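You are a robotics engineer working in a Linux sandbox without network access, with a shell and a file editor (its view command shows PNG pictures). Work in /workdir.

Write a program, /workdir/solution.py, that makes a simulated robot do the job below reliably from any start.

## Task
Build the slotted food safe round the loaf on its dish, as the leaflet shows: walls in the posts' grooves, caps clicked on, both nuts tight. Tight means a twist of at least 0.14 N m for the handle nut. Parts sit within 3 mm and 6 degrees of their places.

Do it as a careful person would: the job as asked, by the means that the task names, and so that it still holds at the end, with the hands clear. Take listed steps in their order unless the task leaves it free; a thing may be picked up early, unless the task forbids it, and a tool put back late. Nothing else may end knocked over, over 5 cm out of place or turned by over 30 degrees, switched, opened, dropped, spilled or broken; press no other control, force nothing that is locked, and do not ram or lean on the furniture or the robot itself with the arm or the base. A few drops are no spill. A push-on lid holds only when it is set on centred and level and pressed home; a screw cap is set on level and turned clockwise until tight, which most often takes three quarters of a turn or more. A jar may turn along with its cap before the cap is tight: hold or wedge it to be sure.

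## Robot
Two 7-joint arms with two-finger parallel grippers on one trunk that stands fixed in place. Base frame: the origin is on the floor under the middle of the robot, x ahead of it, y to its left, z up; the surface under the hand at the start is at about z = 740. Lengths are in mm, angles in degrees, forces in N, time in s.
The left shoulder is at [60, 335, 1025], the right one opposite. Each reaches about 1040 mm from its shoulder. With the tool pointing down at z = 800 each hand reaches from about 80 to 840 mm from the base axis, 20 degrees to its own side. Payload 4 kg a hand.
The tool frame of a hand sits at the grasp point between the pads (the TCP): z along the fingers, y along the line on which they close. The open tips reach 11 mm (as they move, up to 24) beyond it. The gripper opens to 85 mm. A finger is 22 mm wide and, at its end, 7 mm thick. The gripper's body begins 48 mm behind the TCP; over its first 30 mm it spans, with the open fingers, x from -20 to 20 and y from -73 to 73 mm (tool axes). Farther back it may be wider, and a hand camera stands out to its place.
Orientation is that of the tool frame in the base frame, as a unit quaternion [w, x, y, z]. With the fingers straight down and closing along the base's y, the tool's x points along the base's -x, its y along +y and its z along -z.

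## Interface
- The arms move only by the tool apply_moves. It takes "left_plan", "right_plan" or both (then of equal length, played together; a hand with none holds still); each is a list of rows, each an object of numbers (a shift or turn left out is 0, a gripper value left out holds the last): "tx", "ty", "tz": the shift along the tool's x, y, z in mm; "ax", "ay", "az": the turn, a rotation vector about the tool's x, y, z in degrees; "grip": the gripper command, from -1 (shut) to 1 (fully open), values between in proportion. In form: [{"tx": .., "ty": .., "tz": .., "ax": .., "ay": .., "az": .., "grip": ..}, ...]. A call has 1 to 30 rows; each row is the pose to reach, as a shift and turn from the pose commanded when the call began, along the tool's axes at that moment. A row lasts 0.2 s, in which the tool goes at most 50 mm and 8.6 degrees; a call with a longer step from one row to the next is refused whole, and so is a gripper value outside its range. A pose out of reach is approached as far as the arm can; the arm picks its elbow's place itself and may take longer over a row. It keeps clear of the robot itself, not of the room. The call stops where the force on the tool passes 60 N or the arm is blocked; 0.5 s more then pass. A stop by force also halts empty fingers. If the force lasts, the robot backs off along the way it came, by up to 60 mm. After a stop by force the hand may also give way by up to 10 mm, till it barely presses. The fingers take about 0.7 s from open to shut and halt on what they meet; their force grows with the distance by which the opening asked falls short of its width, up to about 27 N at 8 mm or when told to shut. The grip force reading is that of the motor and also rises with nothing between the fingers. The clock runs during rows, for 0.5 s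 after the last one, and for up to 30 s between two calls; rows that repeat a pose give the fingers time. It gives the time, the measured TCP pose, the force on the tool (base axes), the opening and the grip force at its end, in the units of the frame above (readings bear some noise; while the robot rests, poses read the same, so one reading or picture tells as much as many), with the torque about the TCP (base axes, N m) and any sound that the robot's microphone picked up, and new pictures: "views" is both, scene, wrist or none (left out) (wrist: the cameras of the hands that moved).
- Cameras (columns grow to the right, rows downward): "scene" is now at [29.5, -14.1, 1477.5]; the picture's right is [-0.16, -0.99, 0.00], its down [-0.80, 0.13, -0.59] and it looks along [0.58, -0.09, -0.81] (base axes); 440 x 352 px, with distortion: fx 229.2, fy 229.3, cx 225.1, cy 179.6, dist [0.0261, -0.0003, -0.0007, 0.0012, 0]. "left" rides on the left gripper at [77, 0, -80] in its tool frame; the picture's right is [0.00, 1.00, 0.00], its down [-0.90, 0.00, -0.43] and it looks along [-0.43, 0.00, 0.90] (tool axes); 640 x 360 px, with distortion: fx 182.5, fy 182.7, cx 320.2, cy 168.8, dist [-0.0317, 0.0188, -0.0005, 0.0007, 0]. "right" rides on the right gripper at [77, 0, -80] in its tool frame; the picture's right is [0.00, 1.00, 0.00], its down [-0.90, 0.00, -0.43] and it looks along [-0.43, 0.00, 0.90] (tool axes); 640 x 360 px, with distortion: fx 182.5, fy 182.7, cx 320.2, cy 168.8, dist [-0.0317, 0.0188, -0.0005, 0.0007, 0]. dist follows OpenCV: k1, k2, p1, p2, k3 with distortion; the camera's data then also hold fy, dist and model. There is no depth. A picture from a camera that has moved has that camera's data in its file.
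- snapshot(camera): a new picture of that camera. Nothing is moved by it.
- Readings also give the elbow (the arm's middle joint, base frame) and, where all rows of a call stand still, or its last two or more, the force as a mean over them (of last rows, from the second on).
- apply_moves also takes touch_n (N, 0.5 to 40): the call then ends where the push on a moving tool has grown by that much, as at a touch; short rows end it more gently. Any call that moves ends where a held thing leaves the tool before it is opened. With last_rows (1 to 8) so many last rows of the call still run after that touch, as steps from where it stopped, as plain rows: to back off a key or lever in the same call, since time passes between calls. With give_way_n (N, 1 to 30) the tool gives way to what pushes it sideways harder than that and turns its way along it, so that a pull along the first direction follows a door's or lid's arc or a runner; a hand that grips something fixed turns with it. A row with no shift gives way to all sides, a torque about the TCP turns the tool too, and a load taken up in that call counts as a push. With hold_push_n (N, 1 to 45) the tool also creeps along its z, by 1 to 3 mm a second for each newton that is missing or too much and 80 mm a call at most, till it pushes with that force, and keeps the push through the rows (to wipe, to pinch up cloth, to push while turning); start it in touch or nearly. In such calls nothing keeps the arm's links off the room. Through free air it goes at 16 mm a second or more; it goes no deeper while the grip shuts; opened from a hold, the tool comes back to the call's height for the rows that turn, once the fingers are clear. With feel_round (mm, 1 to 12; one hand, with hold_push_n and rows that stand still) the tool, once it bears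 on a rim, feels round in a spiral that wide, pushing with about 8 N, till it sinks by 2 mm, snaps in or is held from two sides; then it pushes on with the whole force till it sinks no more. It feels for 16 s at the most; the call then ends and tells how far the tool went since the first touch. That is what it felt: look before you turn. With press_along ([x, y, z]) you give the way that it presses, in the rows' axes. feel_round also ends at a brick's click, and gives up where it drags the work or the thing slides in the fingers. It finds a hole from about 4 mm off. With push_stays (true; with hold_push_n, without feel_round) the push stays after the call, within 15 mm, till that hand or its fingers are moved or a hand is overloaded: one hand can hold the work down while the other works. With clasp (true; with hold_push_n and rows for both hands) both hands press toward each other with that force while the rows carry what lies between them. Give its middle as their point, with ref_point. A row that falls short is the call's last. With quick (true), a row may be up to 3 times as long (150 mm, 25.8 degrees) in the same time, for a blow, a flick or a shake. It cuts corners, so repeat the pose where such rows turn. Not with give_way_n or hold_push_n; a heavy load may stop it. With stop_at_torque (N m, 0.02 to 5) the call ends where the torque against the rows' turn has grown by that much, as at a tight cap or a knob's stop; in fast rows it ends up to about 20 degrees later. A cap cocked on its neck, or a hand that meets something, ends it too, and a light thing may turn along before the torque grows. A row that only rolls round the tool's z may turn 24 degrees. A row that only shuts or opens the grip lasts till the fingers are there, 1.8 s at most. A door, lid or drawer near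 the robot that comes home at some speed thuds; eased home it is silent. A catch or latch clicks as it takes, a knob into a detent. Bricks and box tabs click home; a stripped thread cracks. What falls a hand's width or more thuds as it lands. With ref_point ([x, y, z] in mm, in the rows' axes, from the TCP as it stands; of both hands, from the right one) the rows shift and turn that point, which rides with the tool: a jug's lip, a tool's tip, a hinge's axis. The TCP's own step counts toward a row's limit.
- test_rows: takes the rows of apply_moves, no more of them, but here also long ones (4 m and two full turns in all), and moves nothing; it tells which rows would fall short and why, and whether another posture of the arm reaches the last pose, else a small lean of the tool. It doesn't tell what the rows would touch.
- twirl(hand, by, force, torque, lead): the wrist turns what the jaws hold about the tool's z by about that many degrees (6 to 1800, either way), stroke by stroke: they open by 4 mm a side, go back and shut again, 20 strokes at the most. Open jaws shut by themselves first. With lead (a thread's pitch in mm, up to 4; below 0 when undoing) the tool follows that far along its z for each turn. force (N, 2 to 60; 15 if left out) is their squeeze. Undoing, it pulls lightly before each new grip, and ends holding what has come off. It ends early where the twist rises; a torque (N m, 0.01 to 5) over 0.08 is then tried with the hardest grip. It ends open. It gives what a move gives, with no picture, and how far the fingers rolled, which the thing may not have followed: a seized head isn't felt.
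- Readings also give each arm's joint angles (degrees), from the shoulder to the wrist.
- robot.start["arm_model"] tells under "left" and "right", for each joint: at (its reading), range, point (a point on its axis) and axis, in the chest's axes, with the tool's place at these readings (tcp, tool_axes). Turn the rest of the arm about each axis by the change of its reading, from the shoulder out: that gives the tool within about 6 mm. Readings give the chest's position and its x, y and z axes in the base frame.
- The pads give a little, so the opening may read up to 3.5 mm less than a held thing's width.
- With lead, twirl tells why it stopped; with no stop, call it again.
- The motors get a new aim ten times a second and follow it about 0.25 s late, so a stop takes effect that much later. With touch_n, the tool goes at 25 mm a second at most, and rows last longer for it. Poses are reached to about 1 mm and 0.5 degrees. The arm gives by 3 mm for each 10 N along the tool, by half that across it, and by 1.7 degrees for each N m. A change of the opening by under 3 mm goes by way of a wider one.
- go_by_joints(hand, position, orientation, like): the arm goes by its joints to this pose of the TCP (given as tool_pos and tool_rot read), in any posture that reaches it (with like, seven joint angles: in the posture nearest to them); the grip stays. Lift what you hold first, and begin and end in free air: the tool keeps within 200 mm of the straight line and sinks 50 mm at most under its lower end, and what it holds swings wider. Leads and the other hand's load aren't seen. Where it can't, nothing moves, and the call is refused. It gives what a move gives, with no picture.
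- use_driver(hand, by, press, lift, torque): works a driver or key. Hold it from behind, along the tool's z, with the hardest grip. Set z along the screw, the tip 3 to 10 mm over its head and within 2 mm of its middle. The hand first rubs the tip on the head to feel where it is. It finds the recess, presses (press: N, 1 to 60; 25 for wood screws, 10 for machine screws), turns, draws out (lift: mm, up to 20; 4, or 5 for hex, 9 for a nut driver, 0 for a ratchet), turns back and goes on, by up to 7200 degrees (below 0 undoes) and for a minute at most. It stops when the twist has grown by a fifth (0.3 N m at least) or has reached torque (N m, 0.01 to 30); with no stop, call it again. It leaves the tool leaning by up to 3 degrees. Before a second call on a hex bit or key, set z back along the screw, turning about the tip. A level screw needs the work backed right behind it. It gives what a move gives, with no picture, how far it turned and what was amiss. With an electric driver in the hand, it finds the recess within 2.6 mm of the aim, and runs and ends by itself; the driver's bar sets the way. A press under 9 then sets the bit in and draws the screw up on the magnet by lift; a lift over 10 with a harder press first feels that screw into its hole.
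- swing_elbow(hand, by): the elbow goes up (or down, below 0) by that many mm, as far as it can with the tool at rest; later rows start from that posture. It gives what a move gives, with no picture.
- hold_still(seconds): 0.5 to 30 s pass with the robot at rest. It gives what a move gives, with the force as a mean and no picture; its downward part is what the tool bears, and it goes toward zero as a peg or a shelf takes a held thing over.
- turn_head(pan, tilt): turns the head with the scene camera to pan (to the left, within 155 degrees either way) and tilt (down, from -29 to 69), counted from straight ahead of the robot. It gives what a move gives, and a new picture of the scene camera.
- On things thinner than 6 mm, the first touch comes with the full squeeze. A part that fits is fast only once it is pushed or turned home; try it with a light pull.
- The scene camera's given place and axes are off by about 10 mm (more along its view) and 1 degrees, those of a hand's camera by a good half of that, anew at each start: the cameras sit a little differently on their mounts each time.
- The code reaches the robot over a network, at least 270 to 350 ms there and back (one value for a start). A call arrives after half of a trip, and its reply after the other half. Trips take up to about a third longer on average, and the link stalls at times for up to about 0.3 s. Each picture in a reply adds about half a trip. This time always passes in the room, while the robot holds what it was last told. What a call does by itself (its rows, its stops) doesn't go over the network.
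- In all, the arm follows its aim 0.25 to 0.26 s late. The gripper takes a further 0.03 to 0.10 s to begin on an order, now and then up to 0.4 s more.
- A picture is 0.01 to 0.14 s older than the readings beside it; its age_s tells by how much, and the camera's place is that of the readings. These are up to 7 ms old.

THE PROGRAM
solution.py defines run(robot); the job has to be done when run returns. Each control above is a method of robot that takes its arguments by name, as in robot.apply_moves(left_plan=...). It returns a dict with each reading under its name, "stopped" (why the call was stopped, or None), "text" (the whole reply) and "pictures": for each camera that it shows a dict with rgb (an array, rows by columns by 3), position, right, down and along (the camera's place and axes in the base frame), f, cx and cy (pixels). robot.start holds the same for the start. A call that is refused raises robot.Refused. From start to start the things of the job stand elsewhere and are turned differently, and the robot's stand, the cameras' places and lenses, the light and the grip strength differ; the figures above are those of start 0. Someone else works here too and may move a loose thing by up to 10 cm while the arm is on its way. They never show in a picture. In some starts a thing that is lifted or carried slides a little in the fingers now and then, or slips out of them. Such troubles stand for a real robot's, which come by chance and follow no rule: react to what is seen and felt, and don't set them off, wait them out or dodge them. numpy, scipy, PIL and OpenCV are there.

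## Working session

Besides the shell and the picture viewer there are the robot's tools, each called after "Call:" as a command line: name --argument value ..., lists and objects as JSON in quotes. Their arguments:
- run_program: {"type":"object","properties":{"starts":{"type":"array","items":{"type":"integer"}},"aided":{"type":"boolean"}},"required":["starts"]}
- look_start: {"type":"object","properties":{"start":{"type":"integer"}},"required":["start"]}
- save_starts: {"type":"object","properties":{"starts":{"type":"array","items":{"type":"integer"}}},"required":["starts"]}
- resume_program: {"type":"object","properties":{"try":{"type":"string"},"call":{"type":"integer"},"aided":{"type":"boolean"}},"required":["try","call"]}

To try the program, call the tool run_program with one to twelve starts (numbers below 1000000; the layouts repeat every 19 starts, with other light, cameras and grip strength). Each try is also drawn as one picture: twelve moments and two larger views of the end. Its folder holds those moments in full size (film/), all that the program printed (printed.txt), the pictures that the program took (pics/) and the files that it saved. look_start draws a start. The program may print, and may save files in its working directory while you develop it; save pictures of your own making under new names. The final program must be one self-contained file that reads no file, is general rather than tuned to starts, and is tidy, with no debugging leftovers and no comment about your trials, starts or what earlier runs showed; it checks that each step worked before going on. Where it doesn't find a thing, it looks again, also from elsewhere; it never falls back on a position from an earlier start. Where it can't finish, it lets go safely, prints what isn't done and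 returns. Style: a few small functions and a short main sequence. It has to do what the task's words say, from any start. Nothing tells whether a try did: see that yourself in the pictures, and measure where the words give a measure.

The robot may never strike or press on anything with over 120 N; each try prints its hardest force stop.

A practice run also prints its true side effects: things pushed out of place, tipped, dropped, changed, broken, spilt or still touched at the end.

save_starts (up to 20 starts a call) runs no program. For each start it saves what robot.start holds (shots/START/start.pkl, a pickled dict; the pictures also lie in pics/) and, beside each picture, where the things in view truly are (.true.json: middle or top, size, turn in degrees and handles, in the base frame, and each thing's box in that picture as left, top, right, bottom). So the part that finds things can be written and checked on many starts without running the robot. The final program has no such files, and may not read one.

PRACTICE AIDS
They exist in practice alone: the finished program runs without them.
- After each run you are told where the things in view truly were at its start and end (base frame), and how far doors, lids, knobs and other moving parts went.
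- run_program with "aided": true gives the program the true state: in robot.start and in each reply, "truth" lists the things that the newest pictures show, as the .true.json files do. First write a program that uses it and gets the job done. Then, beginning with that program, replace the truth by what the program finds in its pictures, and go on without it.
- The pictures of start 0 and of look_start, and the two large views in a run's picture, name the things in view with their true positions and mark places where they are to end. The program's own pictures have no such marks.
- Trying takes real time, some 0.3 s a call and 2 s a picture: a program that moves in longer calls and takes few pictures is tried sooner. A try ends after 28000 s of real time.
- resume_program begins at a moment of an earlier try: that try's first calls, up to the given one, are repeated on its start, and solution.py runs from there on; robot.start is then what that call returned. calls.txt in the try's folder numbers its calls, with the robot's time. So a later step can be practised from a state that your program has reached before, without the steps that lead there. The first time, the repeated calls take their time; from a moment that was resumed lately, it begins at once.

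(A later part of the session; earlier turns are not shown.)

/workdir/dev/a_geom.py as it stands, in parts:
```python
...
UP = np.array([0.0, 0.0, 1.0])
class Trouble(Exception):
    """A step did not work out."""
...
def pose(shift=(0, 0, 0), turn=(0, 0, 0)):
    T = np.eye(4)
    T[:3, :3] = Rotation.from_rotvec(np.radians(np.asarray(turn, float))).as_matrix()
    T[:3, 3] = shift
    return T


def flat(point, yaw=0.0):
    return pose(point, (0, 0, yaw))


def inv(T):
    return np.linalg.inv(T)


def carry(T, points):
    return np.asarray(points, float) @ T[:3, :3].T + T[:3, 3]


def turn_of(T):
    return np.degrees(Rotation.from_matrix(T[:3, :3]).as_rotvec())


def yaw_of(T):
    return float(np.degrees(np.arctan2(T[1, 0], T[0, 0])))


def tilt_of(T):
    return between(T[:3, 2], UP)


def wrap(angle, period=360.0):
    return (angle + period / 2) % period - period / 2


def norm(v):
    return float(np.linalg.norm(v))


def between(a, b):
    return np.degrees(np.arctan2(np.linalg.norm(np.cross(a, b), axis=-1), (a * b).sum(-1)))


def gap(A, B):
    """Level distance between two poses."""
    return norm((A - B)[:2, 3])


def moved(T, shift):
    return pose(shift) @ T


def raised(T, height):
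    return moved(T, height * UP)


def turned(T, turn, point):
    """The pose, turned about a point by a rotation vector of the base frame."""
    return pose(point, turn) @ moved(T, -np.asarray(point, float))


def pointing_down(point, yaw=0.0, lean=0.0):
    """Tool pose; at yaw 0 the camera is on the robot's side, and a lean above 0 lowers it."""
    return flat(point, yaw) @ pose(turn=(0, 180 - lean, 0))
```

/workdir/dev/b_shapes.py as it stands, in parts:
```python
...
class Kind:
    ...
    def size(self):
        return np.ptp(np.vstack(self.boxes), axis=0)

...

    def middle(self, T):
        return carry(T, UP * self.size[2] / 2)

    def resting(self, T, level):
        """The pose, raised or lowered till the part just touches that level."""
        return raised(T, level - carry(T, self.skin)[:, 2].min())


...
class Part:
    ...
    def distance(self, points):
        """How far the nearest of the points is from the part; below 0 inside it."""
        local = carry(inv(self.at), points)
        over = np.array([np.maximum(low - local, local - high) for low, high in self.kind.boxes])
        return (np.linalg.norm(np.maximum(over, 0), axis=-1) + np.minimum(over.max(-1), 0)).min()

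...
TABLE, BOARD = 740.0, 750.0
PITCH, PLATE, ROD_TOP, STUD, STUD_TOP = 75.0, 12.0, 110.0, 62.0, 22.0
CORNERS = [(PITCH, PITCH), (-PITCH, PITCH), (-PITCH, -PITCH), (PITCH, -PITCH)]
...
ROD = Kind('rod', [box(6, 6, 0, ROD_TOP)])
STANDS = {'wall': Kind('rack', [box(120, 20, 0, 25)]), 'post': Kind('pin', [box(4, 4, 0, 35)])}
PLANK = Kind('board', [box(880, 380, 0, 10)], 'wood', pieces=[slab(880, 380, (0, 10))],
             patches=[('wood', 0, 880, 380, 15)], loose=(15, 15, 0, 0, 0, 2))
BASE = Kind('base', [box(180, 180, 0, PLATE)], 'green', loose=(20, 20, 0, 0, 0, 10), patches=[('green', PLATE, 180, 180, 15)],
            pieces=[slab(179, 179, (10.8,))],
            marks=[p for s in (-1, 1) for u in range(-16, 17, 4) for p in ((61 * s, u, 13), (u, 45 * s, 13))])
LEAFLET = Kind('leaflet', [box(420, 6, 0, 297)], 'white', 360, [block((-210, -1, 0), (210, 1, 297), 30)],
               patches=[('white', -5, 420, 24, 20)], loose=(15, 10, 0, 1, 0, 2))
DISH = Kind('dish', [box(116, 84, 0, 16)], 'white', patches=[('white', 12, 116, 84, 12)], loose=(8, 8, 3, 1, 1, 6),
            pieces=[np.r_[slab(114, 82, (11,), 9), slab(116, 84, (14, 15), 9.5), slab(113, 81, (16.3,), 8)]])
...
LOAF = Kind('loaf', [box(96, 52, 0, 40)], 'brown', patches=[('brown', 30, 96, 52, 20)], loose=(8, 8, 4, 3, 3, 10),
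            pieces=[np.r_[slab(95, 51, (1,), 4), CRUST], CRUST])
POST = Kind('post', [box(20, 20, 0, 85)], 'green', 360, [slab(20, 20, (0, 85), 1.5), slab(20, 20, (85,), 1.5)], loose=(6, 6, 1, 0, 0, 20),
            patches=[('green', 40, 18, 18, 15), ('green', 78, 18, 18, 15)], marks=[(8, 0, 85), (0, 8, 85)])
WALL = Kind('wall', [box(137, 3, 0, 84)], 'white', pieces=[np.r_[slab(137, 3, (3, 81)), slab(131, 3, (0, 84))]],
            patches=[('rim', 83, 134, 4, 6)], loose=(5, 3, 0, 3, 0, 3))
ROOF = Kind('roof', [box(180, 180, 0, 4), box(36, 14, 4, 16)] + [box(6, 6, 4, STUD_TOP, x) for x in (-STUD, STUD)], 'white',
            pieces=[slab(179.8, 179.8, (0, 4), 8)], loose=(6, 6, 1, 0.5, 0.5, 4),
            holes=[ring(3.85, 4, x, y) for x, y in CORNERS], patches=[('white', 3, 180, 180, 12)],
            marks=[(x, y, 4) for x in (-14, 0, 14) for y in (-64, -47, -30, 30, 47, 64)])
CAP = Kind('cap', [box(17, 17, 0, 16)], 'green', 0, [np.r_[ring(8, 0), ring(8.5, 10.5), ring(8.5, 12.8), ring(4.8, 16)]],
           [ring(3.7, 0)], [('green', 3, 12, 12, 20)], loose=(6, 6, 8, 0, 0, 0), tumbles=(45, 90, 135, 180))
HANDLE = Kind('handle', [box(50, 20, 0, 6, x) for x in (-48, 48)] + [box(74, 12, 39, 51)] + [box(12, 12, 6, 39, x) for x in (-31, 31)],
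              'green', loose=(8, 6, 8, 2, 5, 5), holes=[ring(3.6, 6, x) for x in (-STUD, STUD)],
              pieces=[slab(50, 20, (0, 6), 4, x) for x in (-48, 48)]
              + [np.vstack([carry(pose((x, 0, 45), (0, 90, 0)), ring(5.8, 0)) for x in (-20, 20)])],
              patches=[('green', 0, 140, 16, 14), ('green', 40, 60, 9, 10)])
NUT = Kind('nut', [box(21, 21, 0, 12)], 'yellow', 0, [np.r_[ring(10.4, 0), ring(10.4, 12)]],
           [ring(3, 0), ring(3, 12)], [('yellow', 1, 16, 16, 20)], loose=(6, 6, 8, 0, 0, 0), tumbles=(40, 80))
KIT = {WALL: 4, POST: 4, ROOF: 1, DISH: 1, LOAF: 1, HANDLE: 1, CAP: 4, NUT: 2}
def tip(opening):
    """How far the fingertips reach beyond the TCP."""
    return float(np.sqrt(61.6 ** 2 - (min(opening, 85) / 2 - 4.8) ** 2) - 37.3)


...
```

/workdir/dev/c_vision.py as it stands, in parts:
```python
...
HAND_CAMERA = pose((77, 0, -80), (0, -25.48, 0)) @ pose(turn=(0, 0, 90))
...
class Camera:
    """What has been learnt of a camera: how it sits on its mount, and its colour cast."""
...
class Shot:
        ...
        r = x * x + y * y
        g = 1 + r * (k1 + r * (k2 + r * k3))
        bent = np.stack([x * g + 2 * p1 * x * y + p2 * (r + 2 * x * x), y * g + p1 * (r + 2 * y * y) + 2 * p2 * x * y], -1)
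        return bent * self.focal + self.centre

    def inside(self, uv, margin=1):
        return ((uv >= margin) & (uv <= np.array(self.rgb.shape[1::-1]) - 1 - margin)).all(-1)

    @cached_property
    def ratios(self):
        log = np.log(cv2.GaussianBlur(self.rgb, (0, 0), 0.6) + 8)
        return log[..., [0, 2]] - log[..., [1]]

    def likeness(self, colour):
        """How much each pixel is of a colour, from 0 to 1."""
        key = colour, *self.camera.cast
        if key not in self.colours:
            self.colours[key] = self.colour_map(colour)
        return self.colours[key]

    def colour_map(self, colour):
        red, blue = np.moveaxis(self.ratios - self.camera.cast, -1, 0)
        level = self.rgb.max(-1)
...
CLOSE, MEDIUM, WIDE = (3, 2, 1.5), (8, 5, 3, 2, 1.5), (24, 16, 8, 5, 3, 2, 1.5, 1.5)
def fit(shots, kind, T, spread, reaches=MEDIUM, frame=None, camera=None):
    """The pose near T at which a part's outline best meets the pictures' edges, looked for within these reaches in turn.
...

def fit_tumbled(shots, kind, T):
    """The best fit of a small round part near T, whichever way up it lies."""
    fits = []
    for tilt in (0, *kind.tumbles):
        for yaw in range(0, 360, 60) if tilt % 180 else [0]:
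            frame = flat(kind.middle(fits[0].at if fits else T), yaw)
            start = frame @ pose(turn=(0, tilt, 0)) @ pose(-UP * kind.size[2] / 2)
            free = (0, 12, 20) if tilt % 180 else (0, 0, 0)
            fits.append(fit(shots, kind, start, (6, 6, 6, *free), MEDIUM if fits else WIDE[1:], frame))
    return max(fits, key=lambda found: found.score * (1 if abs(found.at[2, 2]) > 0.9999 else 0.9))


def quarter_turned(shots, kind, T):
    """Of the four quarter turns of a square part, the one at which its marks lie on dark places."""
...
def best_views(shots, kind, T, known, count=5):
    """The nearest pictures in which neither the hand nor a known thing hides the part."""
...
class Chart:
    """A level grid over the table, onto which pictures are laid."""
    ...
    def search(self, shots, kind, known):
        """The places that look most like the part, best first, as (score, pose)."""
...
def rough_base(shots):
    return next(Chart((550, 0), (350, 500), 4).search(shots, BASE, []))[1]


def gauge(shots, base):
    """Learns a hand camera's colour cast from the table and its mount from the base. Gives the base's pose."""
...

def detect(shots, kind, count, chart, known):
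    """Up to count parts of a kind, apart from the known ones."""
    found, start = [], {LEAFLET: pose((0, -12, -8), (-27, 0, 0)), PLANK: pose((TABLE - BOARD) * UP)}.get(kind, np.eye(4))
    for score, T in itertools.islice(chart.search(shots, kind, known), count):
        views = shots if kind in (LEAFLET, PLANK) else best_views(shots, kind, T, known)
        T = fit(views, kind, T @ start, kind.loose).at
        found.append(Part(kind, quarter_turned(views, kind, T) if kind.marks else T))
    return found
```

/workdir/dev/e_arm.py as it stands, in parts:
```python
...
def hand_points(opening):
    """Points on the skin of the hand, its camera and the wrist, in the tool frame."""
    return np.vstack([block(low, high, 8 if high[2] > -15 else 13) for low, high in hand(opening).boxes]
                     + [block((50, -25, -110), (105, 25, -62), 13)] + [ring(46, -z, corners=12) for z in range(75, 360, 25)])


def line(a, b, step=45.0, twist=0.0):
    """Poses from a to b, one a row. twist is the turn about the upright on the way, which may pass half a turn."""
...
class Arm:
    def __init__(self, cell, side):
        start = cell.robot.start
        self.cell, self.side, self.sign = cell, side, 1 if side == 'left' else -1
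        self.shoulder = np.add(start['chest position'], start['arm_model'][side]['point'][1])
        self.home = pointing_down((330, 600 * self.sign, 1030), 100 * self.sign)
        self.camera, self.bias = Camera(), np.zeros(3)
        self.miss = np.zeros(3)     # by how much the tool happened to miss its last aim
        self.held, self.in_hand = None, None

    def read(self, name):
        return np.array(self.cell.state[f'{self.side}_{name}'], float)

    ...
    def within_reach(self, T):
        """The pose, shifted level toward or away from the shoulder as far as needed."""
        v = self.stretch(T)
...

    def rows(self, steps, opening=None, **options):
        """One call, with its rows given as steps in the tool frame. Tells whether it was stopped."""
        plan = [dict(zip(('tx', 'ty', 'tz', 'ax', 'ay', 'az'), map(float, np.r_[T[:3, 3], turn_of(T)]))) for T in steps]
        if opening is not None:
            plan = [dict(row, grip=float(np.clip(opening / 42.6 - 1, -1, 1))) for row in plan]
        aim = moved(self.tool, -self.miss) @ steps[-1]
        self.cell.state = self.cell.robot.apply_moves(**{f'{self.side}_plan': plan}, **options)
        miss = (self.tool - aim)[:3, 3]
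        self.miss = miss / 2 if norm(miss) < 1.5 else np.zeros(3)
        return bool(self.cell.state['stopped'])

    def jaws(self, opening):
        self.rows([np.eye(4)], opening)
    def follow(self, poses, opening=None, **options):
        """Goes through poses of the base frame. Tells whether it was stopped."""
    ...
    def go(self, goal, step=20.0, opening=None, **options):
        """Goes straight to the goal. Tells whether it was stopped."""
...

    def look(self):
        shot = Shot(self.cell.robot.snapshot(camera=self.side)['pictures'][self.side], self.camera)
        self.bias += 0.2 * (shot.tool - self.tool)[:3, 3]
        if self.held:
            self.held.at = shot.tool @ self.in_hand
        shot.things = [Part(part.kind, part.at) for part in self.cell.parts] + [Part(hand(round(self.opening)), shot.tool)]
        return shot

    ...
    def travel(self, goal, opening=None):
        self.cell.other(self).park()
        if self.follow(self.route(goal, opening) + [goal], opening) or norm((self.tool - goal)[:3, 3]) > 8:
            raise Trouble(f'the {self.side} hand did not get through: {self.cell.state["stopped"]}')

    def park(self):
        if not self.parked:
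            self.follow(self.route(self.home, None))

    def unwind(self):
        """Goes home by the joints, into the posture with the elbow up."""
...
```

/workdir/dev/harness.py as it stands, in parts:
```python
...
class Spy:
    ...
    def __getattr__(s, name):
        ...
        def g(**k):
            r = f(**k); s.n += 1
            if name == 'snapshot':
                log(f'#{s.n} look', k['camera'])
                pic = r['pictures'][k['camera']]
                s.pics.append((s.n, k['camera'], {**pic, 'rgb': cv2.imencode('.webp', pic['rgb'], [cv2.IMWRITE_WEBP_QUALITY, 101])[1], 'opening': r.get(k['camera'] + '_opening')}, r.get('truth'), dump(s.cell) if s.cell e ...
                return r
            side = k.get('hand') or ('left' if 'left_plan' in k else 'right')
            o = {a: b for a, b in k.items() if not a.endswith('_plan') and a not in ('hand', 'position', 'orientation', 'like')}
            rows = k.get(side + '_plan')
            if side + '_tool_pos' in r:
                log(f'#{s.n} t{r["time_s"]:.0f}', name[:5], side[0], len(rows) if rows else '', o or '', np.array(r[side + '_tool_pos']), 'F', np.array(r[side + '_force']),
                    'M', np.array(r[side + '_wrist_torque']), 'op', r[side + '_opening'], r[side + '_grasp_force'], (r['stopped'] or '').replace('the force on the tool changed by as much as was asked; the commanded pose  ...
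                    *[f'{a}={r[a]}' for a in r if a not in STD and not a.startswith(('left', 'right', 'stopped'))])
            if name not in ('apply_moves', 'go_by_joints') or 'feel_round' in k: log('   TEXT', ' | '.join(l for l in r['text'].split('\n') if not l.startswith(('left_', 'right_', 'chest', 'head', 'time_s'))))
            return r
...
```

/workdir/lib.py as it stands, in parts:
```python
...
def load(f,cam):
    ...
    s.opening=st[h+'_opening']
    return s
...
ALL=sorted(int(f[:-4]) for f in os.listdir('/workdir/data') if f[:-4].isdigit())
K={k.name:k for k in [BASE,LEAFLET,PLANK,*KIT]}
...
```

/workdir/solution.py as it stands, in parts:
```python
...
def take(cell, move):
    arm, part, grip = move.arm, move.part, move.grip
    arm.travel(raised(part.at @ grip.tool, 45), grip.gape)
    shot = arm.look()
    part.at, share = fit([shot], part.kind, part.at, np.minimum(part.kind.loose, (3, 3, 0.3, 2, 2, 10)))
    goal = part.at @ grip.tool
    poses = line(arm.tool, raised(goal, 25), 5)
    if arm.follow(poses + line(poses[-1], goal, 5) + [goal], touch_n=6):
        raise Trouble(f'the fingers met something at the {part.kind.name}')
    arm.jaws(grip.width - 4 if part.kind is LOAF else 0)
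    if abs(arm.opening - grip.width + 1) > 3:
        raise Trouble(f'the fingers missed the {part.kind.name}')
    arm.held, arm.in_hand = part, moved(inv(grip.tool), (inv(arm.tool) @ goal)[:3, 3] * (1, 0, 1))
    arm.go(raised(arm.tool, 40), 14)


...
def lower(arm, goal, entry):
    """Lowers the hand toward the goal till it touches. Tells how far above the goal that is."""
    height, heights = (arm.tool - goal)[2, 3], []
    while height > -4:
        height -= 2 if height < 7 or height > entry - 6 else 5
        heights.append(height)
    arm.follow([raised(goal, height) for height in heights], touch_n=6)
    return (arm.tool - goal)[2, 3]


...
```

```bash
cd /workdir && python3 - <<'E'
def sub(f,a,b):
    s=open(f).read(); assert s.count(a)==1,(f,a,s.count(a)); open(f,'w').write(s.replace(a,b))
sub('dev/b_shapes.py','''    def middle(self, T):''','''    @cached_property
    def twins(self):
        """The turns that leave it looking the same."""
        turns = [flat((0, 0, 0), yaw) for yaw in np.arange(0, 360, self.period or 15)]
        return np.array(turns + [pose(UP * self.size[2], (0, 180, 0)) @ T for T in turns if self is NUT])

    def middle(self, T):''')
sub('dev/c_vision.py','''def fit_tumbled(''','''def refit(shots, kind, T, spread, reaches=MEDIUM, frame=None):
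    """The fit near T or, where that is clearly better, one from a wider search."""
    near = fit(shots, kind, T, spread, reaches, frame)
    wide = near if near.share > 0.8 else fit(shots, kind, T, 4 * np.array(spread), WIDE[1:], frame)
    return wide if wide.share > near.share + 0.12 else near


def fit_tumbled(''')
sub('dev/c_vision.py','''def detect(shots, kind, count, chart, known):
    """Up to count parts of a kind, apart from the known ones."""
    found, start = [], {LEAFLET: pose((0, -12, -8), (-27, 0, 0)), PLANK: pose((TABLE - BOARD) * UP)}.get(kind, np.eye(4))
    for score, T in itertools.islice(chart.search(shots, kind, known), count):
        views = shots if kind in (LEAFLET, PLANK) else best_views(shots, kind, T, known)
        T = fit(views, kind, T @ start, kind.loose).at
        found.append(Part(kind, quarter_turned(views, kind, T) if kind.marks else T))
    return found''','''def detect(shots, kind, count, chart, known):
    """Fits for up to count parts of a kind, apart from the known ones."""
    start = {LEAFLET: pose((0, -12, -8), (-27, 0, 0)), PLANK: pose((TABLE - BOARD) * UP)}.get(kind, np.eye(4))
    for score, T in itertools.islice(chart.search(shots, kind, known), count):
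        views = shots if kind in (LEAFLET, PLANK) else best_views(shots, kind, T, known)
        found = fit(views, kind, T @ start, kind.loose)
        found.at = quarter_turned(views, kind, found.at) if kind.marks else found.at
        yield found''')
sub('dev/e_arm.py',"self.held, self.in_hand = None, None","self.held, self.in_hand, self.width = None, None, 0.0")
sub('dev/e_arm.py','''        return bool(self.cell.state['stopped'])

    def jaws''','''        if self.held and (self.opening < self.width - 2.5 or 'left the tool' in str(self.cell.state['stopped'])):
            part, self.held = self.held, None
            self.cell.lose(part, self.tool[:3, 3])
            raise Trouble(f'the {part.kind.name} slipped out of the fingers')
        return bool(self.cell.state['stopped'])

    def jaws''')
sub('dev/e_arm.py','''        self.cell.other(self).park()
        if self.follow(''','''        self.cell.other(self).park()
        if norm((self.tool - goal)[:3, 3]) + norm(turn_of(inv(self.tool) @ goal)) < 5 and abs(self.opening - (opening or self.opening)) < 2:
            return
        if self.follow(''')
sub('dev/e_arm.py','''    def park(self):''','''    def lookouts(self, hover, opening):
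        """Upright poses at about that place to look down from: the most alike first, then others well apart in their twist."""
        poses = []
        for turn in range(0, 360, 20):
            T = self.within_reach(pointing_down(hover[:3, 3], yaw_of(hover) + turn))
            while self.cell.room([T], hand_points(round(opening))) < 15:
                T = self.within_reach(raised(T, 15))
            poses.append(T)
        aim = 0.9 * self.twist(hover) + 0.1 * self.twist(self.tool)
        chosen = []
        for T in sorted(poses, key=lambda T: abs(self.twist(T) - aim)):
            if self.strain(T) < 1.01 and all(abs(self.twist(T) - self.twist(other)) > 70 for other in chosen):
                chosen.append(T)
        return chosen

    def look_from(self, T, opening):
        self.travel(T, opening)
        return self.look()

    def park(self):''')
E
cat > dev/f_cell.py <<'E'

# ---------------------------------------------------------------- the work place

class Cell:
    """The robot and what it knows of the things on the table."""

    def __init__(self, robot):
        self.robot, self.state = robot, robot.start
        self.arms = [Arm(self, 'right'), Arm(self, 'left')]
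        self.parts, self.board, self.base = [], None, None
        self.lost = []              # kind and last known place of parts that went missing
        self.spoilt = []            # tool poses at which a grip failed

    def other(self, arm):
        return self.arms[arm is self.arms[0]]

    def loose(self, kind):
        return [part for part in self.parts if part.kind is kind and not part.fitted]

    def fitted(self, kind):
        return [part for part in self.parts if part.kind is kind and part.fitted]

    def near(self, cloud, within, but=()):
        """The distances from the points to the things that may be within so much of them."""
        low, high, held = cloud.min(0), cloud.max(0), [arm.held for arm in self.arms]
        return [part.distance(cloud) for part in self.parts if part not in but and part not in held
                and norm(part.at[:3, 3] - np.clip(part.at[:3, 3], low, high)) < norm(part.kind.size * np.array([0.5, 0.5, 1])) + within]

    def room(self, poses, points, but=()):
        """The least distance from points riding on these poses to anything that stands about."""
        cloud = np.concatenate([carry(T, points) for T in poses])
        return min([60.0, cloud[:, 2].min() - BOARD] + self.near(cloud, 60, but))

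    def settled(self, kind, T):
        """The pose, made level and laid on a surface where it nearly is."""
        axis = np.sign(T[2, 2]) * T[:3, 2]
        T = turned(T, np.degrees(np.cross(axis, UP)), kind.middle(T)) if between(axis, UP) < 2 else T
        poses = [kind.resting(T, level) for level in (TABLE, BOARD, BOARD + ROOF_TOP)]
        return next((rest for rest in poses if abs((rest - T)[2, 3]) < 2.5), T)

    def handiest(self, point):
        return min(self.arms, key=lambda arm: abs(norm((point - arm.shoulder)[:2]) - 450))

    def views(self, arm, centre):
        """Pictures of the arm's half of the table, from high and low and from opposite sides."""
        stops = ((-200, 330, 1130, 30), (-200, 110, 1130, 15), (-80, 20, 1020, 15), (-10, 10, 1010, 100), (100, 130, 1130, 180), (100, 380, 1130, 180))
        poses = [pointing_down((centre[0] + x, centre[1] + y * arm.sign, z), yaw * arm.sign) @ pose(-HAND_CAMERA[:3, 3]) for x, y, z, yaw in stops]
        return [arm.look_from(arm.within_reach(T), 85) for T in poses]

    def views_over(self, point, height):
        arm = self.handiest(point)
        return [arm.look_from(T, 85) for T in arm.lookouts(pointing_down((*point[:2], height), yaw_of(arm.tool) + 180), 85)[:3]]

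    def survey(self):
        rough = rough_base([Shot(picture, Camera()) for picture in self.state['pictures'].values()])
        for arm in self.arms[::-1]:
            arm.unwind()
        self.take_stock(rough, [self.views(arm, rough[:2, 3]) for arm in self.arms])

    def take_stock(self, rough, series):
        shots = sum(series, [])
        bases = [gauge(own, rough) for own in series]
        self.base = quarter_turned(shots, BASE, fit(shots, BASE, bases[0], BASE.loose, (2, 1.5)).at)
        centre = self.base[:2, 3]
        self.parts = [Part(BASE, self.base, True)] + [Part(ROD, self.base @ flat((x, y, 0)), True) for x, y in CORNERS]
        self.board, = [Part(PLANK, found.at) for found in detect(shots, PLANK, 1, Chart(centre, (400, 650), 5), self.parts)]
        self.parts += [Part(LEAFLET, found.at) for found in detect(shots, LEAFLET, 1, Chart(centre + (200, 0), (130, 550), 2), self.parts)]
        for kind, count in KIT.items():
            self.parts += [Part(kind, self.guess(kind, found.at)) for found in detect(shots, kind, count, self.whole_table(), self.parts)]
        self.parts += [Part(STANDS[part.kind.name], flat(part.at[:3, 3], yaw_of(part.at))) for part in self.parts if part.kind.name in STANDS]

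    def whole_table(self):
        return Chart(self.board.at[:2, 3] + (50, 0), (320, 600), 2)

    def guess(self, kind, T):
        """The likely pose of a part that was seen from afar."""
        on_board = self.board.distance(np.array([[*T[:2, 3], BOARD - 5]])) < 0
        return kind.resting(T, BOARD if on_board else TABLE) if T[2, 3] < BOARD + 20 else T

    def lose(self, part, point):
        self.parts.remove(part)
        self.lost.append((part.kind, point))

    def seek(self, kind):
        """Looks for a part that is missing: where it was last, then all over the table."""
        points = [point for what, point in self.lost if what is kind]
        for point in points[-1:] + [None]:
            if point is None:
                shots, charts = [shot for arm in self.arms for shot in self.views(arm, self.base[:2, 3])], [(self.whole_table(), self.parts)]
            else:
                shots, charts = self.views_over(point, max(point[2], BOARD + 170)), [(Chart(point, (200, 200), 2), self.parts)]
            charts += [(Chart(roof.at[:2, 3], (90, 90), 2, BOARD + ROOF_TOP), self.fitted(CAP) + self.fitted(HANDLE) + self.fitted(NUT))
                       for roof in self.fitted(ROOF)]
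            fits = [found for chart, known in charts for found in detect(shots, kind, 3, chart, known)
                    if found.share > 0.3 and sum(gap(found.at, flat(point)) < 12 for point in points) < 2]
            if fits:
                return self.parts.append(Part(kind, self.guess(kind, max(fits, key=lambda found: found.share).at)))
        raise Trouble(f'a {kind.name} is nowhere to be seen')

    def track(self, shots):
        """Follows the safe, which slides easily. Tells whether it is about where it was."""
        guide = (self.fitted(ROOF) + self.fitted(BASE))[0]
        found = refit(shots, guide.kind, guide.at, (1, 1, 0, 0, 0, 0.4), CLOSE)
        if found.shown > 60 and found.share > 0.45:
            self.shift_safe(found.at @ inv(guide.at))
        return found.shown <= 60 or found.share > 0.45

    def find_safe(self):
        shots = self.views_over(self.base[:3, 3], BOARD + 260)
        if not self.track(shots):
            guide = (self.fitted(ROOF) + self.fitted(BASE))[0]
            for shot in shots:
                shot.things = [thing for thing in shot.things if not thing.fitted]
            starts = [moved(guide.at, (x, y, 0)) for x in range(-90, 91, 30) for y in range(-90, 91, 30)]
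            found = max((fit(shots, guide.kind, T, (20, 20, 0, 0, 0, 10), WIDE) for T in starts), key=lambda found: found.score)
            self.shift_safe(found.at @ inv(guide.at))

    def shift_safe(self, shift):
        self.base = shift @ self.base
        for part in self.parts:
            if part.fitted:
                part.at = shift @ part.at
E
sed -i 's/shot.things = \[Part(part.kind, part.at) for part in self.cell.parts\]/shot.things = [Part(part.kind, part.at, part.fitted) for part in self.cell.parts]/' dev/e_arm.py
sed -i 's/^PITCH, PLATE, ROD_TOP, STUD, STUD_TOP = 75.0, 12.0, 110.0, 62.0, 22.0/PITCH, PLATE, ROD_TOP, ROOF_TOP, STUD, STUD_TOP = 75.0, 12.0, 110.0, 101.0, 62.0, 22.0/' dev/b_shapes.py
cat > dev/g_plan.py <<'E'


# ---------------------------------------------------------------- choosing hand and grip

@dataclass(eq=False)
class Grip:
    tool: np.ndarray                # in the part's frame
    width: float
    cost: float

    @property
    def gape(self):
        return self.width + (18 if self.width > 40 else 13)


def grip_set(point, width, depth, leans, turns=(0,), tilts=(0,), aside=(0,)):
    """Grips on a point, with the tips so much past it: leaning about the closing line, round the part, tilted across it."""
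    return [Grip(pose(point, (tilt, 0, 0)) @ pointing_down((0, 0, 0), turn, lean) @ pose((x, 0, depth - tip(width))),
                 width, min(abs(lean), 45) / 50 + abs(tilt) / 30 + abs(x) / 4 + 0.3 * (depth < 3))
            for turn, tilt, lean, x in itertools.product(turns, tilts, leans, aside)]


def either_way(*values):
    return [sign * value for value in values for sign in (-1, 1)]


LEANS = [0, *either_way(10, 20, 30), -45]
GRIPS = {DISH: grip_set((0, 39.5, 11), 4, 5, (0, -10, 10), (0, 180)),
         LOAF: grip_set((0, 0, 26), 52, 9, LEANS),
         POST: grip_set((0, 0, 70), 20, 15, LEANS, (0, 90, 180, 270)),
         WALL: grip_set((0, 0, 73), 3, 13, LEANS),
         ROOF: grip_set((0, 0, 11), 14, 4.5, (0, -10, 10)),
         CAP: grip_set((0, 0, 9), 17, 5, (0, *either_way(12, 24))),
         HANDLE: grip_set((0, 0, 45), 12, 11, LEANS, tilts=(0, *either_way(15, 30))),
         NUT: grip_set((0, 0, 7), 20.5, 4.5, (0,), aside=(0, -3.5, 3.5)) + grip_set((0, 0, 7), 20.5, 2, either_way(12, 24), aside=(0, -3.5, 3.5))}
ODD_GRIPS = {CAP: grip_set((0, 0, 8.5), 17, 2, either_way(12, 24, 35, 45, 58, 75, 122, 135, 150), aside=(0, -3, 3)),
             NUT: grip_set((0, 0, 7.5), 20.5, 2, either_way(35, 45, 58), aside=(0, -3.5, 3.5))}

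# where the parts belong in the base's frame (a nut: on the start of its thread), and from how high above they slide in
PLACES = {DISH: [flat((0, 0, PLATE))],
          LOAF: [flat((0, 0, PLATE + 4))],
          POST: [flat((x, y, PLATE), 180 + 90 * i) for i, (x, y) in enumerate(CORNERS)],
          WALL: [flat((0, 0, 0), 90 * i) @ flat((0, PITCH, PLATE)) for i in range(4)],
          ROOF: [flat((0, 0, ROOF_TOP - 4))],
          CAP: [flat((x, y, ROOF_TOP)) for x, y in CORNERS],
          HANDLE: [flat((0, 0, ROOF_TOP))],
          NUT: [flat((x, 0, ROOF_TOP + 11.7)) for x in (-STUD, STUD)]}
ENTRY = {DISH: 4, LOAF: 13, POST: ROD_TOP - PLATE, WALL: 85, ROOF: 13, CAP: 9, HANDLE: 18, NUT: 6.5}


@dataclass
class Move:
    cost: float
    part: Part
    place: np.ndarray = None        # in the base's frame; none for a stop on the way
    arm: Arm = None
    grip: Grip = None
    start: np.ndarray = None
    goal: np.ndarray = None


class Planner:
    """Weighs moves for the things as they stand now."""

    def __init__(self, cell):
        self.cell, self.known = cell, {}

    def crowding(self, T, grip, part):
        """How tight it is for the hand at a pose and on its way up from there; infinite where it does not fit."""
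        key = (T.round(2) + 0).tobytes(), grip.gape, part
        if key not in self.known:
            cloud = np.concatenate([carry(raised(T, height), hand_points(round(grip.gape))) for height in (0, 12, 25, 45)]
                                   + [carry(T, hand_points(round(grip.width)))])
            sunk = cloud[cloud[:, 2] < BOARD + 0.7]
            distances = np.array(self.cell.near(cloud, 15, [part]) + [self.cell.board.distance(sunk) - 1.5 if len(sunk) else 15])
            fits = min(distances.min(), cloud[:, 2].min() - TABLE + 0.3) > 1
            spoilt = sum(norm((T - other)[:3, 3]) + norm(turn_of(inv(T) @ other)) < 25 for other in self.cell.spoilt)
            self.known[key] = 2 * (np.maximum(1 - distances / 15, 0) ** 2).sum() + 3 * spoilt if fits else np.inf
        return self.known[key]

    @staticmethod
    def effort(arm, tools, lift):
        """What it costs the arm to be at these poses and so much above them."""
        strain = np.maximum(arm.strain(tools), arm.strain(raised(tools, lift)))
        twist = np.abs(arm.twist(tools) - arm.twist(arm.tool))
        return np.where((strain < 1) & (tools[:, 2, 2] < -0.45), 2 * strain ** 2 + twist / 1500 + 0.15 * arm.parked, np.inf)

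    def cheapest(self, poses, efforts, grip, part, limit):
        """Of these poses of a part, the one at which it is best held, with its cost."""
        best = limit, None
        for i in np.argsort(efforts):
            if efforts[i] >= best[0]:
                break
            cost = efforts[i] + self.crowding(poses[i] @ grip.tool, grip, part)
            best = (cost, poses[i]) if cost < best[0] else best
        return best if best[1] is not None else (np.inf, None)

    def best(self, part, grips, goals, lift, place=None):
        """The cheapest move of a part to any of the goals."""
        starts, goals, best = part.at @ part.kind.twins, np.array(goals), Move(np.inf, part, place)
        for grip, arm in itertools.product(sorted(grips, key=lambda grip: grip.cost), self.cell.arms):
            if grip.cost >= best.cost:
                break
            takes, puts = self.effort(arm, starts @ grip.tool, 45), self.effort(arm, goals @ grip.tool, lift)
            if grip.cost + takes.min() + puts.min() < best.cost:
                take, start = self.cheapest(starts, takes, grip, part, best.cost - grip.cost - puts.min())
                put, goal = self.cheapest(goals, puts, grip, part, best.cost - grip.cost - take if take < np.inf else 0)
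                if goal is not None:
                    best = Move(grip.cost + take + put, part, place, arm, grip, start, goal)
        return best

    def fitting(self, part, place):
        return self.best(part, GRIPS[part.kind], self.cell.base @ place @ part.kind.twins, ENTRY[part.kind] + 15, place)

    def spots(self, part):
        """Free places on the board that both arms reach well."""
        radius = norm(part.kind.size[:2]) / 2
        points = carry(self.cell.board.at, [(x, y, 10) for x in range(-400, 401, 20) for y in range(-140, 141, 20)])
        free = np.array([min([90, *(np.array(self.cell.near(point[None], 90 + radius, [part])) - radius)]) for point in points])
        strain = sum(np.min([arm.strain(np.array([pointing_down(point + 40 * UP, yaw) for point in points])) for yaw in (-60, 60)], 0)
                     + np.abs(np.linalg.norm((points - arm.shoulder)[:, :2], axis=1) - 480) / 300 for arm in self.cell.arms)
        chosen = []
        for i in np.argsort(strain - free / 30):
            if free[i] > 15 and len(chosen) < 6 and all(norm(points[i] - other) > 70 for other in chosen):
                chosen.append(points[i])
        return chosen

    def stopover(self, part, place):
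        """A move to a free spot from which the part can go on: upright if it can be, else on its side."""
        kind = part.kind
        spots = [spot for spot in self.spots(part) if self.fitting(Part(kind, flat(spot)), place).cost < 6][:3]
        for tilts in ([0], either_way(18), either_way(90, 108)) if kind.tumbles else ([0],):
            goals = [kind.resting(flat(spot, yaw) @ pose(turn=(0, tilt, 0)), BOARD) for spot in spots for yaw in range(0, 360, 30) for tilt in tilts]
            move = self.best(part, GRIPS[kind] + ODD_GRIPS.get(kind, []), goals, 30) if goals else Move(np.inf, part)
            if move.arm:
                break
        return move

    def way(self, part, place):
        """The next move that brings a part toward a place."""
        move = self.fitting(part, place)
        return move if move.cost < 4 else min(move, self.stopover(part, place), key=lambda way: way.cost + 3 * (way is not move))

    def next_move(self, kind, places):
        """The move of a part to a place of the safe that leaves the other parts a way too."""
        moves = [[self.fitting(part, place) for part in self.cell.loose(kind)] for place in places]
        pairs = zip(*linear_sum_assignment([[min(move.cost, 99) for move in row] for row in moves]))
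        return min((moves[i][j] for i, j in pairs), key=lambda move: move.cost)
E
cat > dev/h_steps.py <<'E'


# ---------------------------------------------------------------- taking and putting

def sight(cell, move):
    """Looks at a part from close by and takes note of how it lies. Gives the pictures."""
    part, kind = move.part, move.part.kind
    arm, opening = move.arm or cell.handiest(part.at[:3, 3]), move.grip.gape if move.arm else 40
    hover = raised(move.start @ move.grip.tool, 45) if move.arm else pointing_down(part.at[:3, 3] + (kind.size[2] + 60) * UP)
    stops = arm.lookouts(hover, opening)
    first = 1 if kind in (POST, WALL) else 2
    stops, shots = stops[:first][::-1] + stops[first:3], []
    for T in stops:
        shots.append(arm.look_from(T, opening))
        if len(shots) >= min(first, len(stops)):
            spread = np.minimum(kind.loose, (3, 3, 3 if len(shots) > 1 else 0.3, 4, 4, 10))
            found = fit_tumbled(shots, kind, part.at) if kind.tumbles else refit(shots, kind, part.at, spread)
            if found.share > 0.6 or found.share < 0.15:
                break
    if not shots or found.share < 0.42:
        cell.lose(part, part.at[:3, 3])
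        raise Trouble(f'the {kind.name} is not where it was seen')
    part.at = cell.settled(kind, found.at)
    return shots


def take(cell, move):
    arm, part, grip = move.arm, move.part, move.grip
    goal = move.start @ grip.tool
    cell.spoilt.append(goal)
    arm.travel(raised(goal, 45), grip.gape)
    poses = line(arm.tool, raised(goal, 25), 5)
    arm.follow(poses + line(poses[-1], goal, 5) + [goal], touch_n=6)
    if (arm.tool - goal)[2, 3] > 2.5:
        raise Trouble(f'the fingers met something at the {part.kind.name}')
    arm.jaws(grip.width - 4 if part.kind is LOAF else 0)
    if abs(arm.opening - grip.width + 0.5) > 3:
        raise Trouble(f'the fingers missed the {part.kind.name}')
    cell.spoilt.pop()
    arm.held, arm.width = part, arm.opening
    arm.in_hand = moved(inv(grip.tool), (inv(arm.tool) @ goal)[:3, 3] * (1, 0, 1))
    arm.go(raised(arm.tool, 40), 14)


def lower(arm, goal, entry):
    """Lowers the hand toward the goal till it touches. Tells how far above the goal that is."""
    height, heights = (arm.tool - goal)[2, 3], []
    while height > -9:
        height -= 2 if height < 7 or abs(height - entry - 2) < 8 else 5
        heights.append(height)
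    arm.follow([raised(goal, height) for height in heights], touch_n=6)
    return (arm.tool - goal)[2, 3]


def release(arm, at, opening):
    arm.held.at, arm.held = at, None
    arm.follow([arm.tool] + line(arm.tool, raised(arm.tool, 45), 15), opening)


def set_down(move, at):
    """Sets the held part down by touch alone."""
    arm = move.arm
    goal, entry = at @ inv(arm.in_hand), 40 if move.part.kind.name in STANDS else 15
    arm.travel(raised(goal, entry + 15))
    arm.follow([raised(goal, entry + 6)] * 2, touch_n=6)
    height = lower(arm, goal, entry)
    release(arm, raised(at, max(height - 1, 0)), move.grip.gape)


def aim(cell, arm, place, height):
    """Looks at the held part and at the safe, and stops so high over the place. Gives the tool's pose for the part to sit there."""
    shot, kind = arm.look(), arm.held.kind
    found = refit([shot], kind, arm.held.at, (2, 0.3, 0.7, 3 if kind is HANDLE else 0.3, 2, 0.3), frame=shot.tool)
    if found.share > 0.45:
        arm.in_hand = inv(shot.tool) @ found.at
    if not cell.track([shot]):
        raise Trouble('the safe is not where it was seen')
    goal = cell.base @ place @ inv(arm.in_hand)
    if arm.follow(line(arm.tool, raised(goal, height + 4), 5) + [raised(goal, height)] * 2, touch_n=6):
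        arm.go(raised(arm.tool, 15))
    return goal


def seat(arm, goal):
    """Lowers the held part into its place, feeling for the way in where it sticks. Tells how far it stays above it."""
    kind = arm.held.kind
    above = 1.5 if kind is CAP else 0
    height = lower(arm, goal, ENTRY[kind]) - above
    if height > 2.5 and kind is not LOAF:
        arm.rows([np.eye(4)] * 3, hold_push_n=10, feel_round=3, press_along=(-arm.tool[2, :3]).tolist())
        height = (arm.tool - goal)[2, 3] - above
        if height > 1:
            height = lower(arm, moved(goal, (*(arm.tool - goal)[:2, 3], 0)), 0) - above
    return height


def click(arm):
    """Presses a cap on, harder and harder. Tells whether it clicked."""
    for push in (14, 20, 28):
        arm.go(raised(arm.tool, -12), 2, touch_n=push - max(arm.read('force')[2], 0) * 0.5)
        if 'snap' in str(arm.cell.state.get('heard')):
            return True
    return False


def put(cell, move):
    """Fits the held part to the safe and lets go of it."""
    arm, part, kind = move.arm, move.part, move.part.kind
    place, entry = inv(cell.base) @ move.goal, ENTRY[kind]
    arm.travel(raised(move.goal @ inv(arm.in_hand), max(entry, ROD_TOP - place[2, 3]) + 15))
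    if kind in (DISH, LOAF):
        aim(cell, arm, place, entry + 15)
    for last in (False, False, True):
        goal = aim(cell, arm, place, entry + 4)
        height = seat(arm, goal)
        if height < 2.5 or height < entry / 2 and last:
            break
        arm.go(raised(goal, entry + 15), 10)
    else:
        raise Trouble(f'the {kind.name} does not go in')
    sure = click(arm) if kind is CAP else height < 2.5
    part.fitted = True
    release(arm, cell.base @ place, move.grip.gape)
    shot = arm.look()
    cell.track([shot])
    found = fit([shot], kind, part.at, (0.5, 0.5, 2, 0.3, 0.3, 3), CLOSE)
    if not sure and (found.at - part.at)[2, 3] > (1 if kind is CAP else 2):
        part.at, part.fitted = found.at, False
        raise Trouble(f'the {kind.name} stands too high')
    if not sure and found.share < 0.4 or found.share < 0.2 and kind is not LOAF:
        cell.lose(part, part.at[:3, 3])
        raise Trouble(f'the {kind.name} is not in its place')


def vacant(cell, kind):
    return [place for place in PLACES[kind] if not any(gap(part.at, cell.base @ place) < 10 for part in cell.fitted(kind))]


def bring(cell, kind):
    """Fits one more part of this kind, or brings it to where it is better taken."""
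    if not cell.loose(kind):
        cell.seek(kind)
    move = Planner(cell).next_move(kind, vacant(cell, kind))
    sight(cell, move)
    move = Planner(cell).way(move.part, move.place)
    if not move.arm:
        raise Trouble(f'no hand gets at the {kind.name}')
    take(cell, move)
    try:
        set_down(move, move.goal) if move.place is None else put(cell, move)
    finally:
        if move.arm.held:
            set_down(move, move.start)


# ---------------------------------------------------------------- setting right and tightening

def centre(cell, part):
    """Shifts the loaf till it lies in the middle."""
    place, = PLACES[part.kind]
    for last in (False, False, True):
        cell.track(sight(cell, Planner(cell).fitting(part, place)))
        off, askew = gap(part.at, cell.base), abs(wrap(yaw_of(inv(cell.base) @ part.at), 180))
        if off < (2.5 if last else 1.6) and askew < 4:
            return
        move = Planner(cell).fitting(part, place)
        if last or not move.arm:
            raise Trouble(f'the {part.kind.name} lies {off:.1f} mm off the middle')
        take(cell, move)
        set_down(move, move.goal)


def best_hold(cell, tools, swing=0):
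    """The arm and the pose, of these, at which it works with the least strain."""
    return min(itertools.product(cell.arms, tools),
               key=lambda pair: pair[0].strain(pair[1] @ np.array(rolls(-swing, swing))).max() + 0.3 * pair[0].parked)


def rolls(*angles):
    return [pose(turn=(0, 0, angle)) for angle in angles]


def square(cell, post):
    """Turns a post back that the walls have twisted, by pressing the side of the fingers on one of its outer faces."""
    faces = [flat((0, 0, 0), turn) @ pointing_down((-25, 0, 70 + tip(6)), 180) for turn in (0, 90)]
    arm, tool = best_hold(cell, [post.at @ face for face in faces])
    face = inv(post.at) @ tool
    for last in (False, False, True):
        shot = arm.look_from(raised(post.at @ face, 38), 6)
        cell.track([shot])
        found = fit([shot], POST, post.at, (0.7, 0.7, 0.3, 0, 0, 6), CLOSE)
        askew = abs(wrap(yaw_of(found.at) - yaw_of(post.at)))
        if askew < (4.5 if last else 2.5):
            return
        if last:
            raise Trouble(f'a post stays twisted by {askew:.0f} degrees')
        tool = moved(post.at, (*(found.at - post.at)[:2, 3], 0)) @ face
        if not arm.go(tool, 5, touch_n=5):
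            arm.follow([tool @ pose((x, 0, 0)) for x in (1.5, 3, 4, 5, 5.7, 5.7)], touch_n=4)
        arm.follow([tool] + line(tool, raised(tool, 38), 15))


SWING, TIGHT = 42, 0.2


def tighten(cell, nut):
    """Turns a nut down stroke by stroke, and then tight while the hand presses the safe onto the board."""
    holds = [cell.base @ pointing_down((*(inv(cell.base) @ nut.at)[:2, 3], ROOF_TOP + 8.5 + tip(20)), yaw) for yaw in (0, 180)]
    arm, tool = best_hold(cell, holds, SWING)
    shot = arm.look_from(raised(tool, 45), 30)
    cell.track([shot])
    found = fit([shot], NUT, nut.at, (1, 1, 0.3, 0, 0, 0), CLOSE)
    tool = pointing_down((*found.at[:2, 3], tool[2, 3]), yaw_of(tool) + 180)
    if arm.follow(line(arm.tool, tool, 5) + [tool], touch_n=6):
        raise Trouble('the fingers met something at the nut')
    snug = False
    for stroke in range(45):
        back = -SWING - turn_of(inv(tool) @ arm.tool)[2]
        arm.rows(rolls(0, *np.linspace(0, back, 5)[1:]), 30)
        if stroke < 14 and not snug:
            snug = arm.rows(rolls(*np.linspace(0, 2 * SWING, 5)), 17, stop_at_torque=0.1)
            continue
        arm.jaws(0)
        tight = arm.rows([pose((0, 0, 3.5)) @ T for T in rolls(*np.linspace(0, 2 * SWING, 15))], stop_at_torque=TIGHT)
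        twist = arm.read('wrist_torque')[2]
        arm.rows([np.eye(4), pose((0, 0, -3.5))], 30)
        if tight and twist > 0.15:
            return arm.go(raised(arm.tool, 45), 15)
    raise Trouble('a nut does not get tight')


# ---------------------------------------------------------------- the job

def let_go(cell):
    """Empties the hands and lifts them clear."""
    for arm in cell.arms:
        if arm.held:
            lower(arm, raised(arm.tool, BOARD - arm.tool[2, 3]), 0)
            release(arm, arm.tool @ arm.in_hand, arm.opening + 13)
        elif not arm.parked:
            arm.follow([arm.tool] + line(arm.tool, raised(arm.tool, 50), 15), min(max(arm.opening + 6, 20), 85))


def persist(cell, step, *what):
    """Does a step, and after trouble makes sure of the safe and tries again."""
    for last in [False] * 4 + [True]:
        try:
            return step(cell, *what)
        except Trouble as trouble:
            print(f'Trouble: {trouble}')
            let_go(cell)
            if last:
                raise
            cell.find_safe()


def build(cell, kind):
    """Fits all parts of a kind."""
    for _ in range(4 * KIT[kind]):
        if vacant(cell, kind):
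            persist(cell, bring, kind)
    if vacant(cell, kind):
        raise Trouble(f'a {kind.name} is still missing')


def finish(cell, kind):
    """The work that follows the fitting of a kind."""
    step, parts = {LOAF: (centre, LOAF), WALL: (square, POST), NUT: (tighten, NUT)}.get(kind, (None, None))
    for part in cell.fitted(parts):
        persist(cell, step, part)


def run(robot):
    cell, todo = Cell(robot), list(PLACES)
    try:
        cell.survey()
        while todo:
            build(cell, todo[0])
            finish(cell, todo[0])
            todo.pop(0)
    except Trouble as trouble:
        print(f'Not done: {", ".join(kind.name for kind in todo)} ({trouble})')
    for arm in cell.arms:
        arm.park()
E
cat > dev/t12.py <<'E'
exec(open('/workdir/lib.py').read())
import sys,time
class R: pass
TUMB={2:[(CAP,(730.4,279.7,748),(0,0,-1)),(NUT,(310.1,-156.2,746),UP)],3:[(NUT,(258.5,217.5,746),UP)],4:[(NUT,(211.5,175,750.7),(-.54,-.04,.84))],5:[(NUT,(260,-77.3,750.3),(1,.05,0))],
 6:[(CAP,(477.5,402.4,748),(0,0,-1)),(NUT,(610,385,750.2),(.04,1,0))],18:[(NUT,(214.4,-88.4,751.1),(-.62,0,.78))],9:[(NUT,(209.5,-104.2,746),UP)]}
def make(n):
    r=R(); r.start=pickle.load(open(f'/workdir/shots/{n}/start.pkl','rb')); cell=Cell(r)
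    d=[Part(K[a],b) for a,b in pickle.load(open(f'/workdir/data/det{n}.pk','rb'))]
    cell.board=d.pop(); cell.base=d[0].at; d[0].fitted=True
    cell.parts=d+[Part(ROD, cell.base @ flat((x, y, 0)), True) for x, y in CORNERS]
    cell.parts += [Part(STANDS[part.kind.name], flat(part.at[:3, 3], yaw_of(part.at))) for part in cell.parts if part.kind.name in STANDS]
    for p in cell.parts:
        if p.kind in KIT: p.at=cell.guess(p.kind,p.at)
    return cell
def tumble(cell,n):
    for k,mid,ax in TUMB.get(n,[]):
        p=min(cell.loose(k),key=lambda p:gap(p.at,flat(mid))); ax=np.array(ax,float)
        p.at=cell.settled(k,flat(mid,np.degrees(np.arctan2(ax[1],ax[0])))@pose(turn=(0,between(ax,UP),0))@pose(-UP*k.size[2]/2))
if __name__=='__main__':
  for n in map(int,sys.argv[1:]) if sys.argv[1:] else ALL[:-1]:
    cell=make(n); tumble(cell,n); t=time.time(); print(n,end=': ')
    for kind in PLACES:
        print(kind.name,end=' '); k=0
        while vacant(cell,kind):
            m=Planner(cell).next_move(kind,vacant(cell,kind)); m=Planner(cell).way(m.part,m.place); k+=1
            print(f'{m.arm.side[0]}{m.cost:.1f}'+('*' if m.grip.cost else '')+(f'[>{tilt_of(m.goal):.0f} lean {180-tilt_of(m.start@m.grip.tool):.0f},{180-tilt_of(m.goal@m.grip.tool):.0f}]' if m.place is None else '') if m.arm else 'INF',end=' ')
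            if m.arm and m.place is None and k<8:
                g=m.goal; m.part.at=flat((*g[:2,3],BOARD),yaw_of(g)) if tilt_of(g)<30 else kind.resting(turned(g,g[:3,1]*(90-tilt_of(g))*np.sign(np.cross(UP,g[:3,2])@g[:3,1]),g[:3,3]),BOARD); continue
            m.part.at=m.goal if m.arm and k<8 else cell.base@vacant(cell,kind)[0]; m.part.fitted=True
    print(round(time.time()-t),flush=True)
E
python3 dev/t12.py 0 1 2 3 4 5 6 7 8 9 > /tmp/a.txt 2>&1 & python3 dev/t12.py 10 11 12 32 14 15 16 17 18 > /tmp/b.txt 2>&1; wait; cat /tmp/a.txt /tmp/b.txt
```

```text
0: dish Traceback (most recent call last):
  File "/workdir/dev/t12.py", line 25, in <module>
    m=Planner(cell).next_move(kind,vacant(cell,kind)); m=Planner(cell).way(m.part,m.place); k+=1
  File "<string>", line 993, in next_move
  File "<string>", line 960, in fitting
  File "<string>", line 951, in best
  File "<string>", line 932, in effort
  File "<string>", line 609, in twist
ValueError: not enough values to unpack (expected 3, got 2)
10: dish Traceback (most recent call last):
  File "/workdir/dev/t12.py", line 25, in <module>
    m=Planner(cell).next_move(kind,vacant(cell,kind)); m=Planner(cell).way(m.part,m.place); k+=1
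  File "<string>", line 993, in next_move
  File "<string>", line 960, in fitting
  File "<string>", line 951, in best
  File "<string>", line 932, in effort
  File "<string>", line 609, in twist
ValueError: not enough values to unpack (expected 3, got 2)
```

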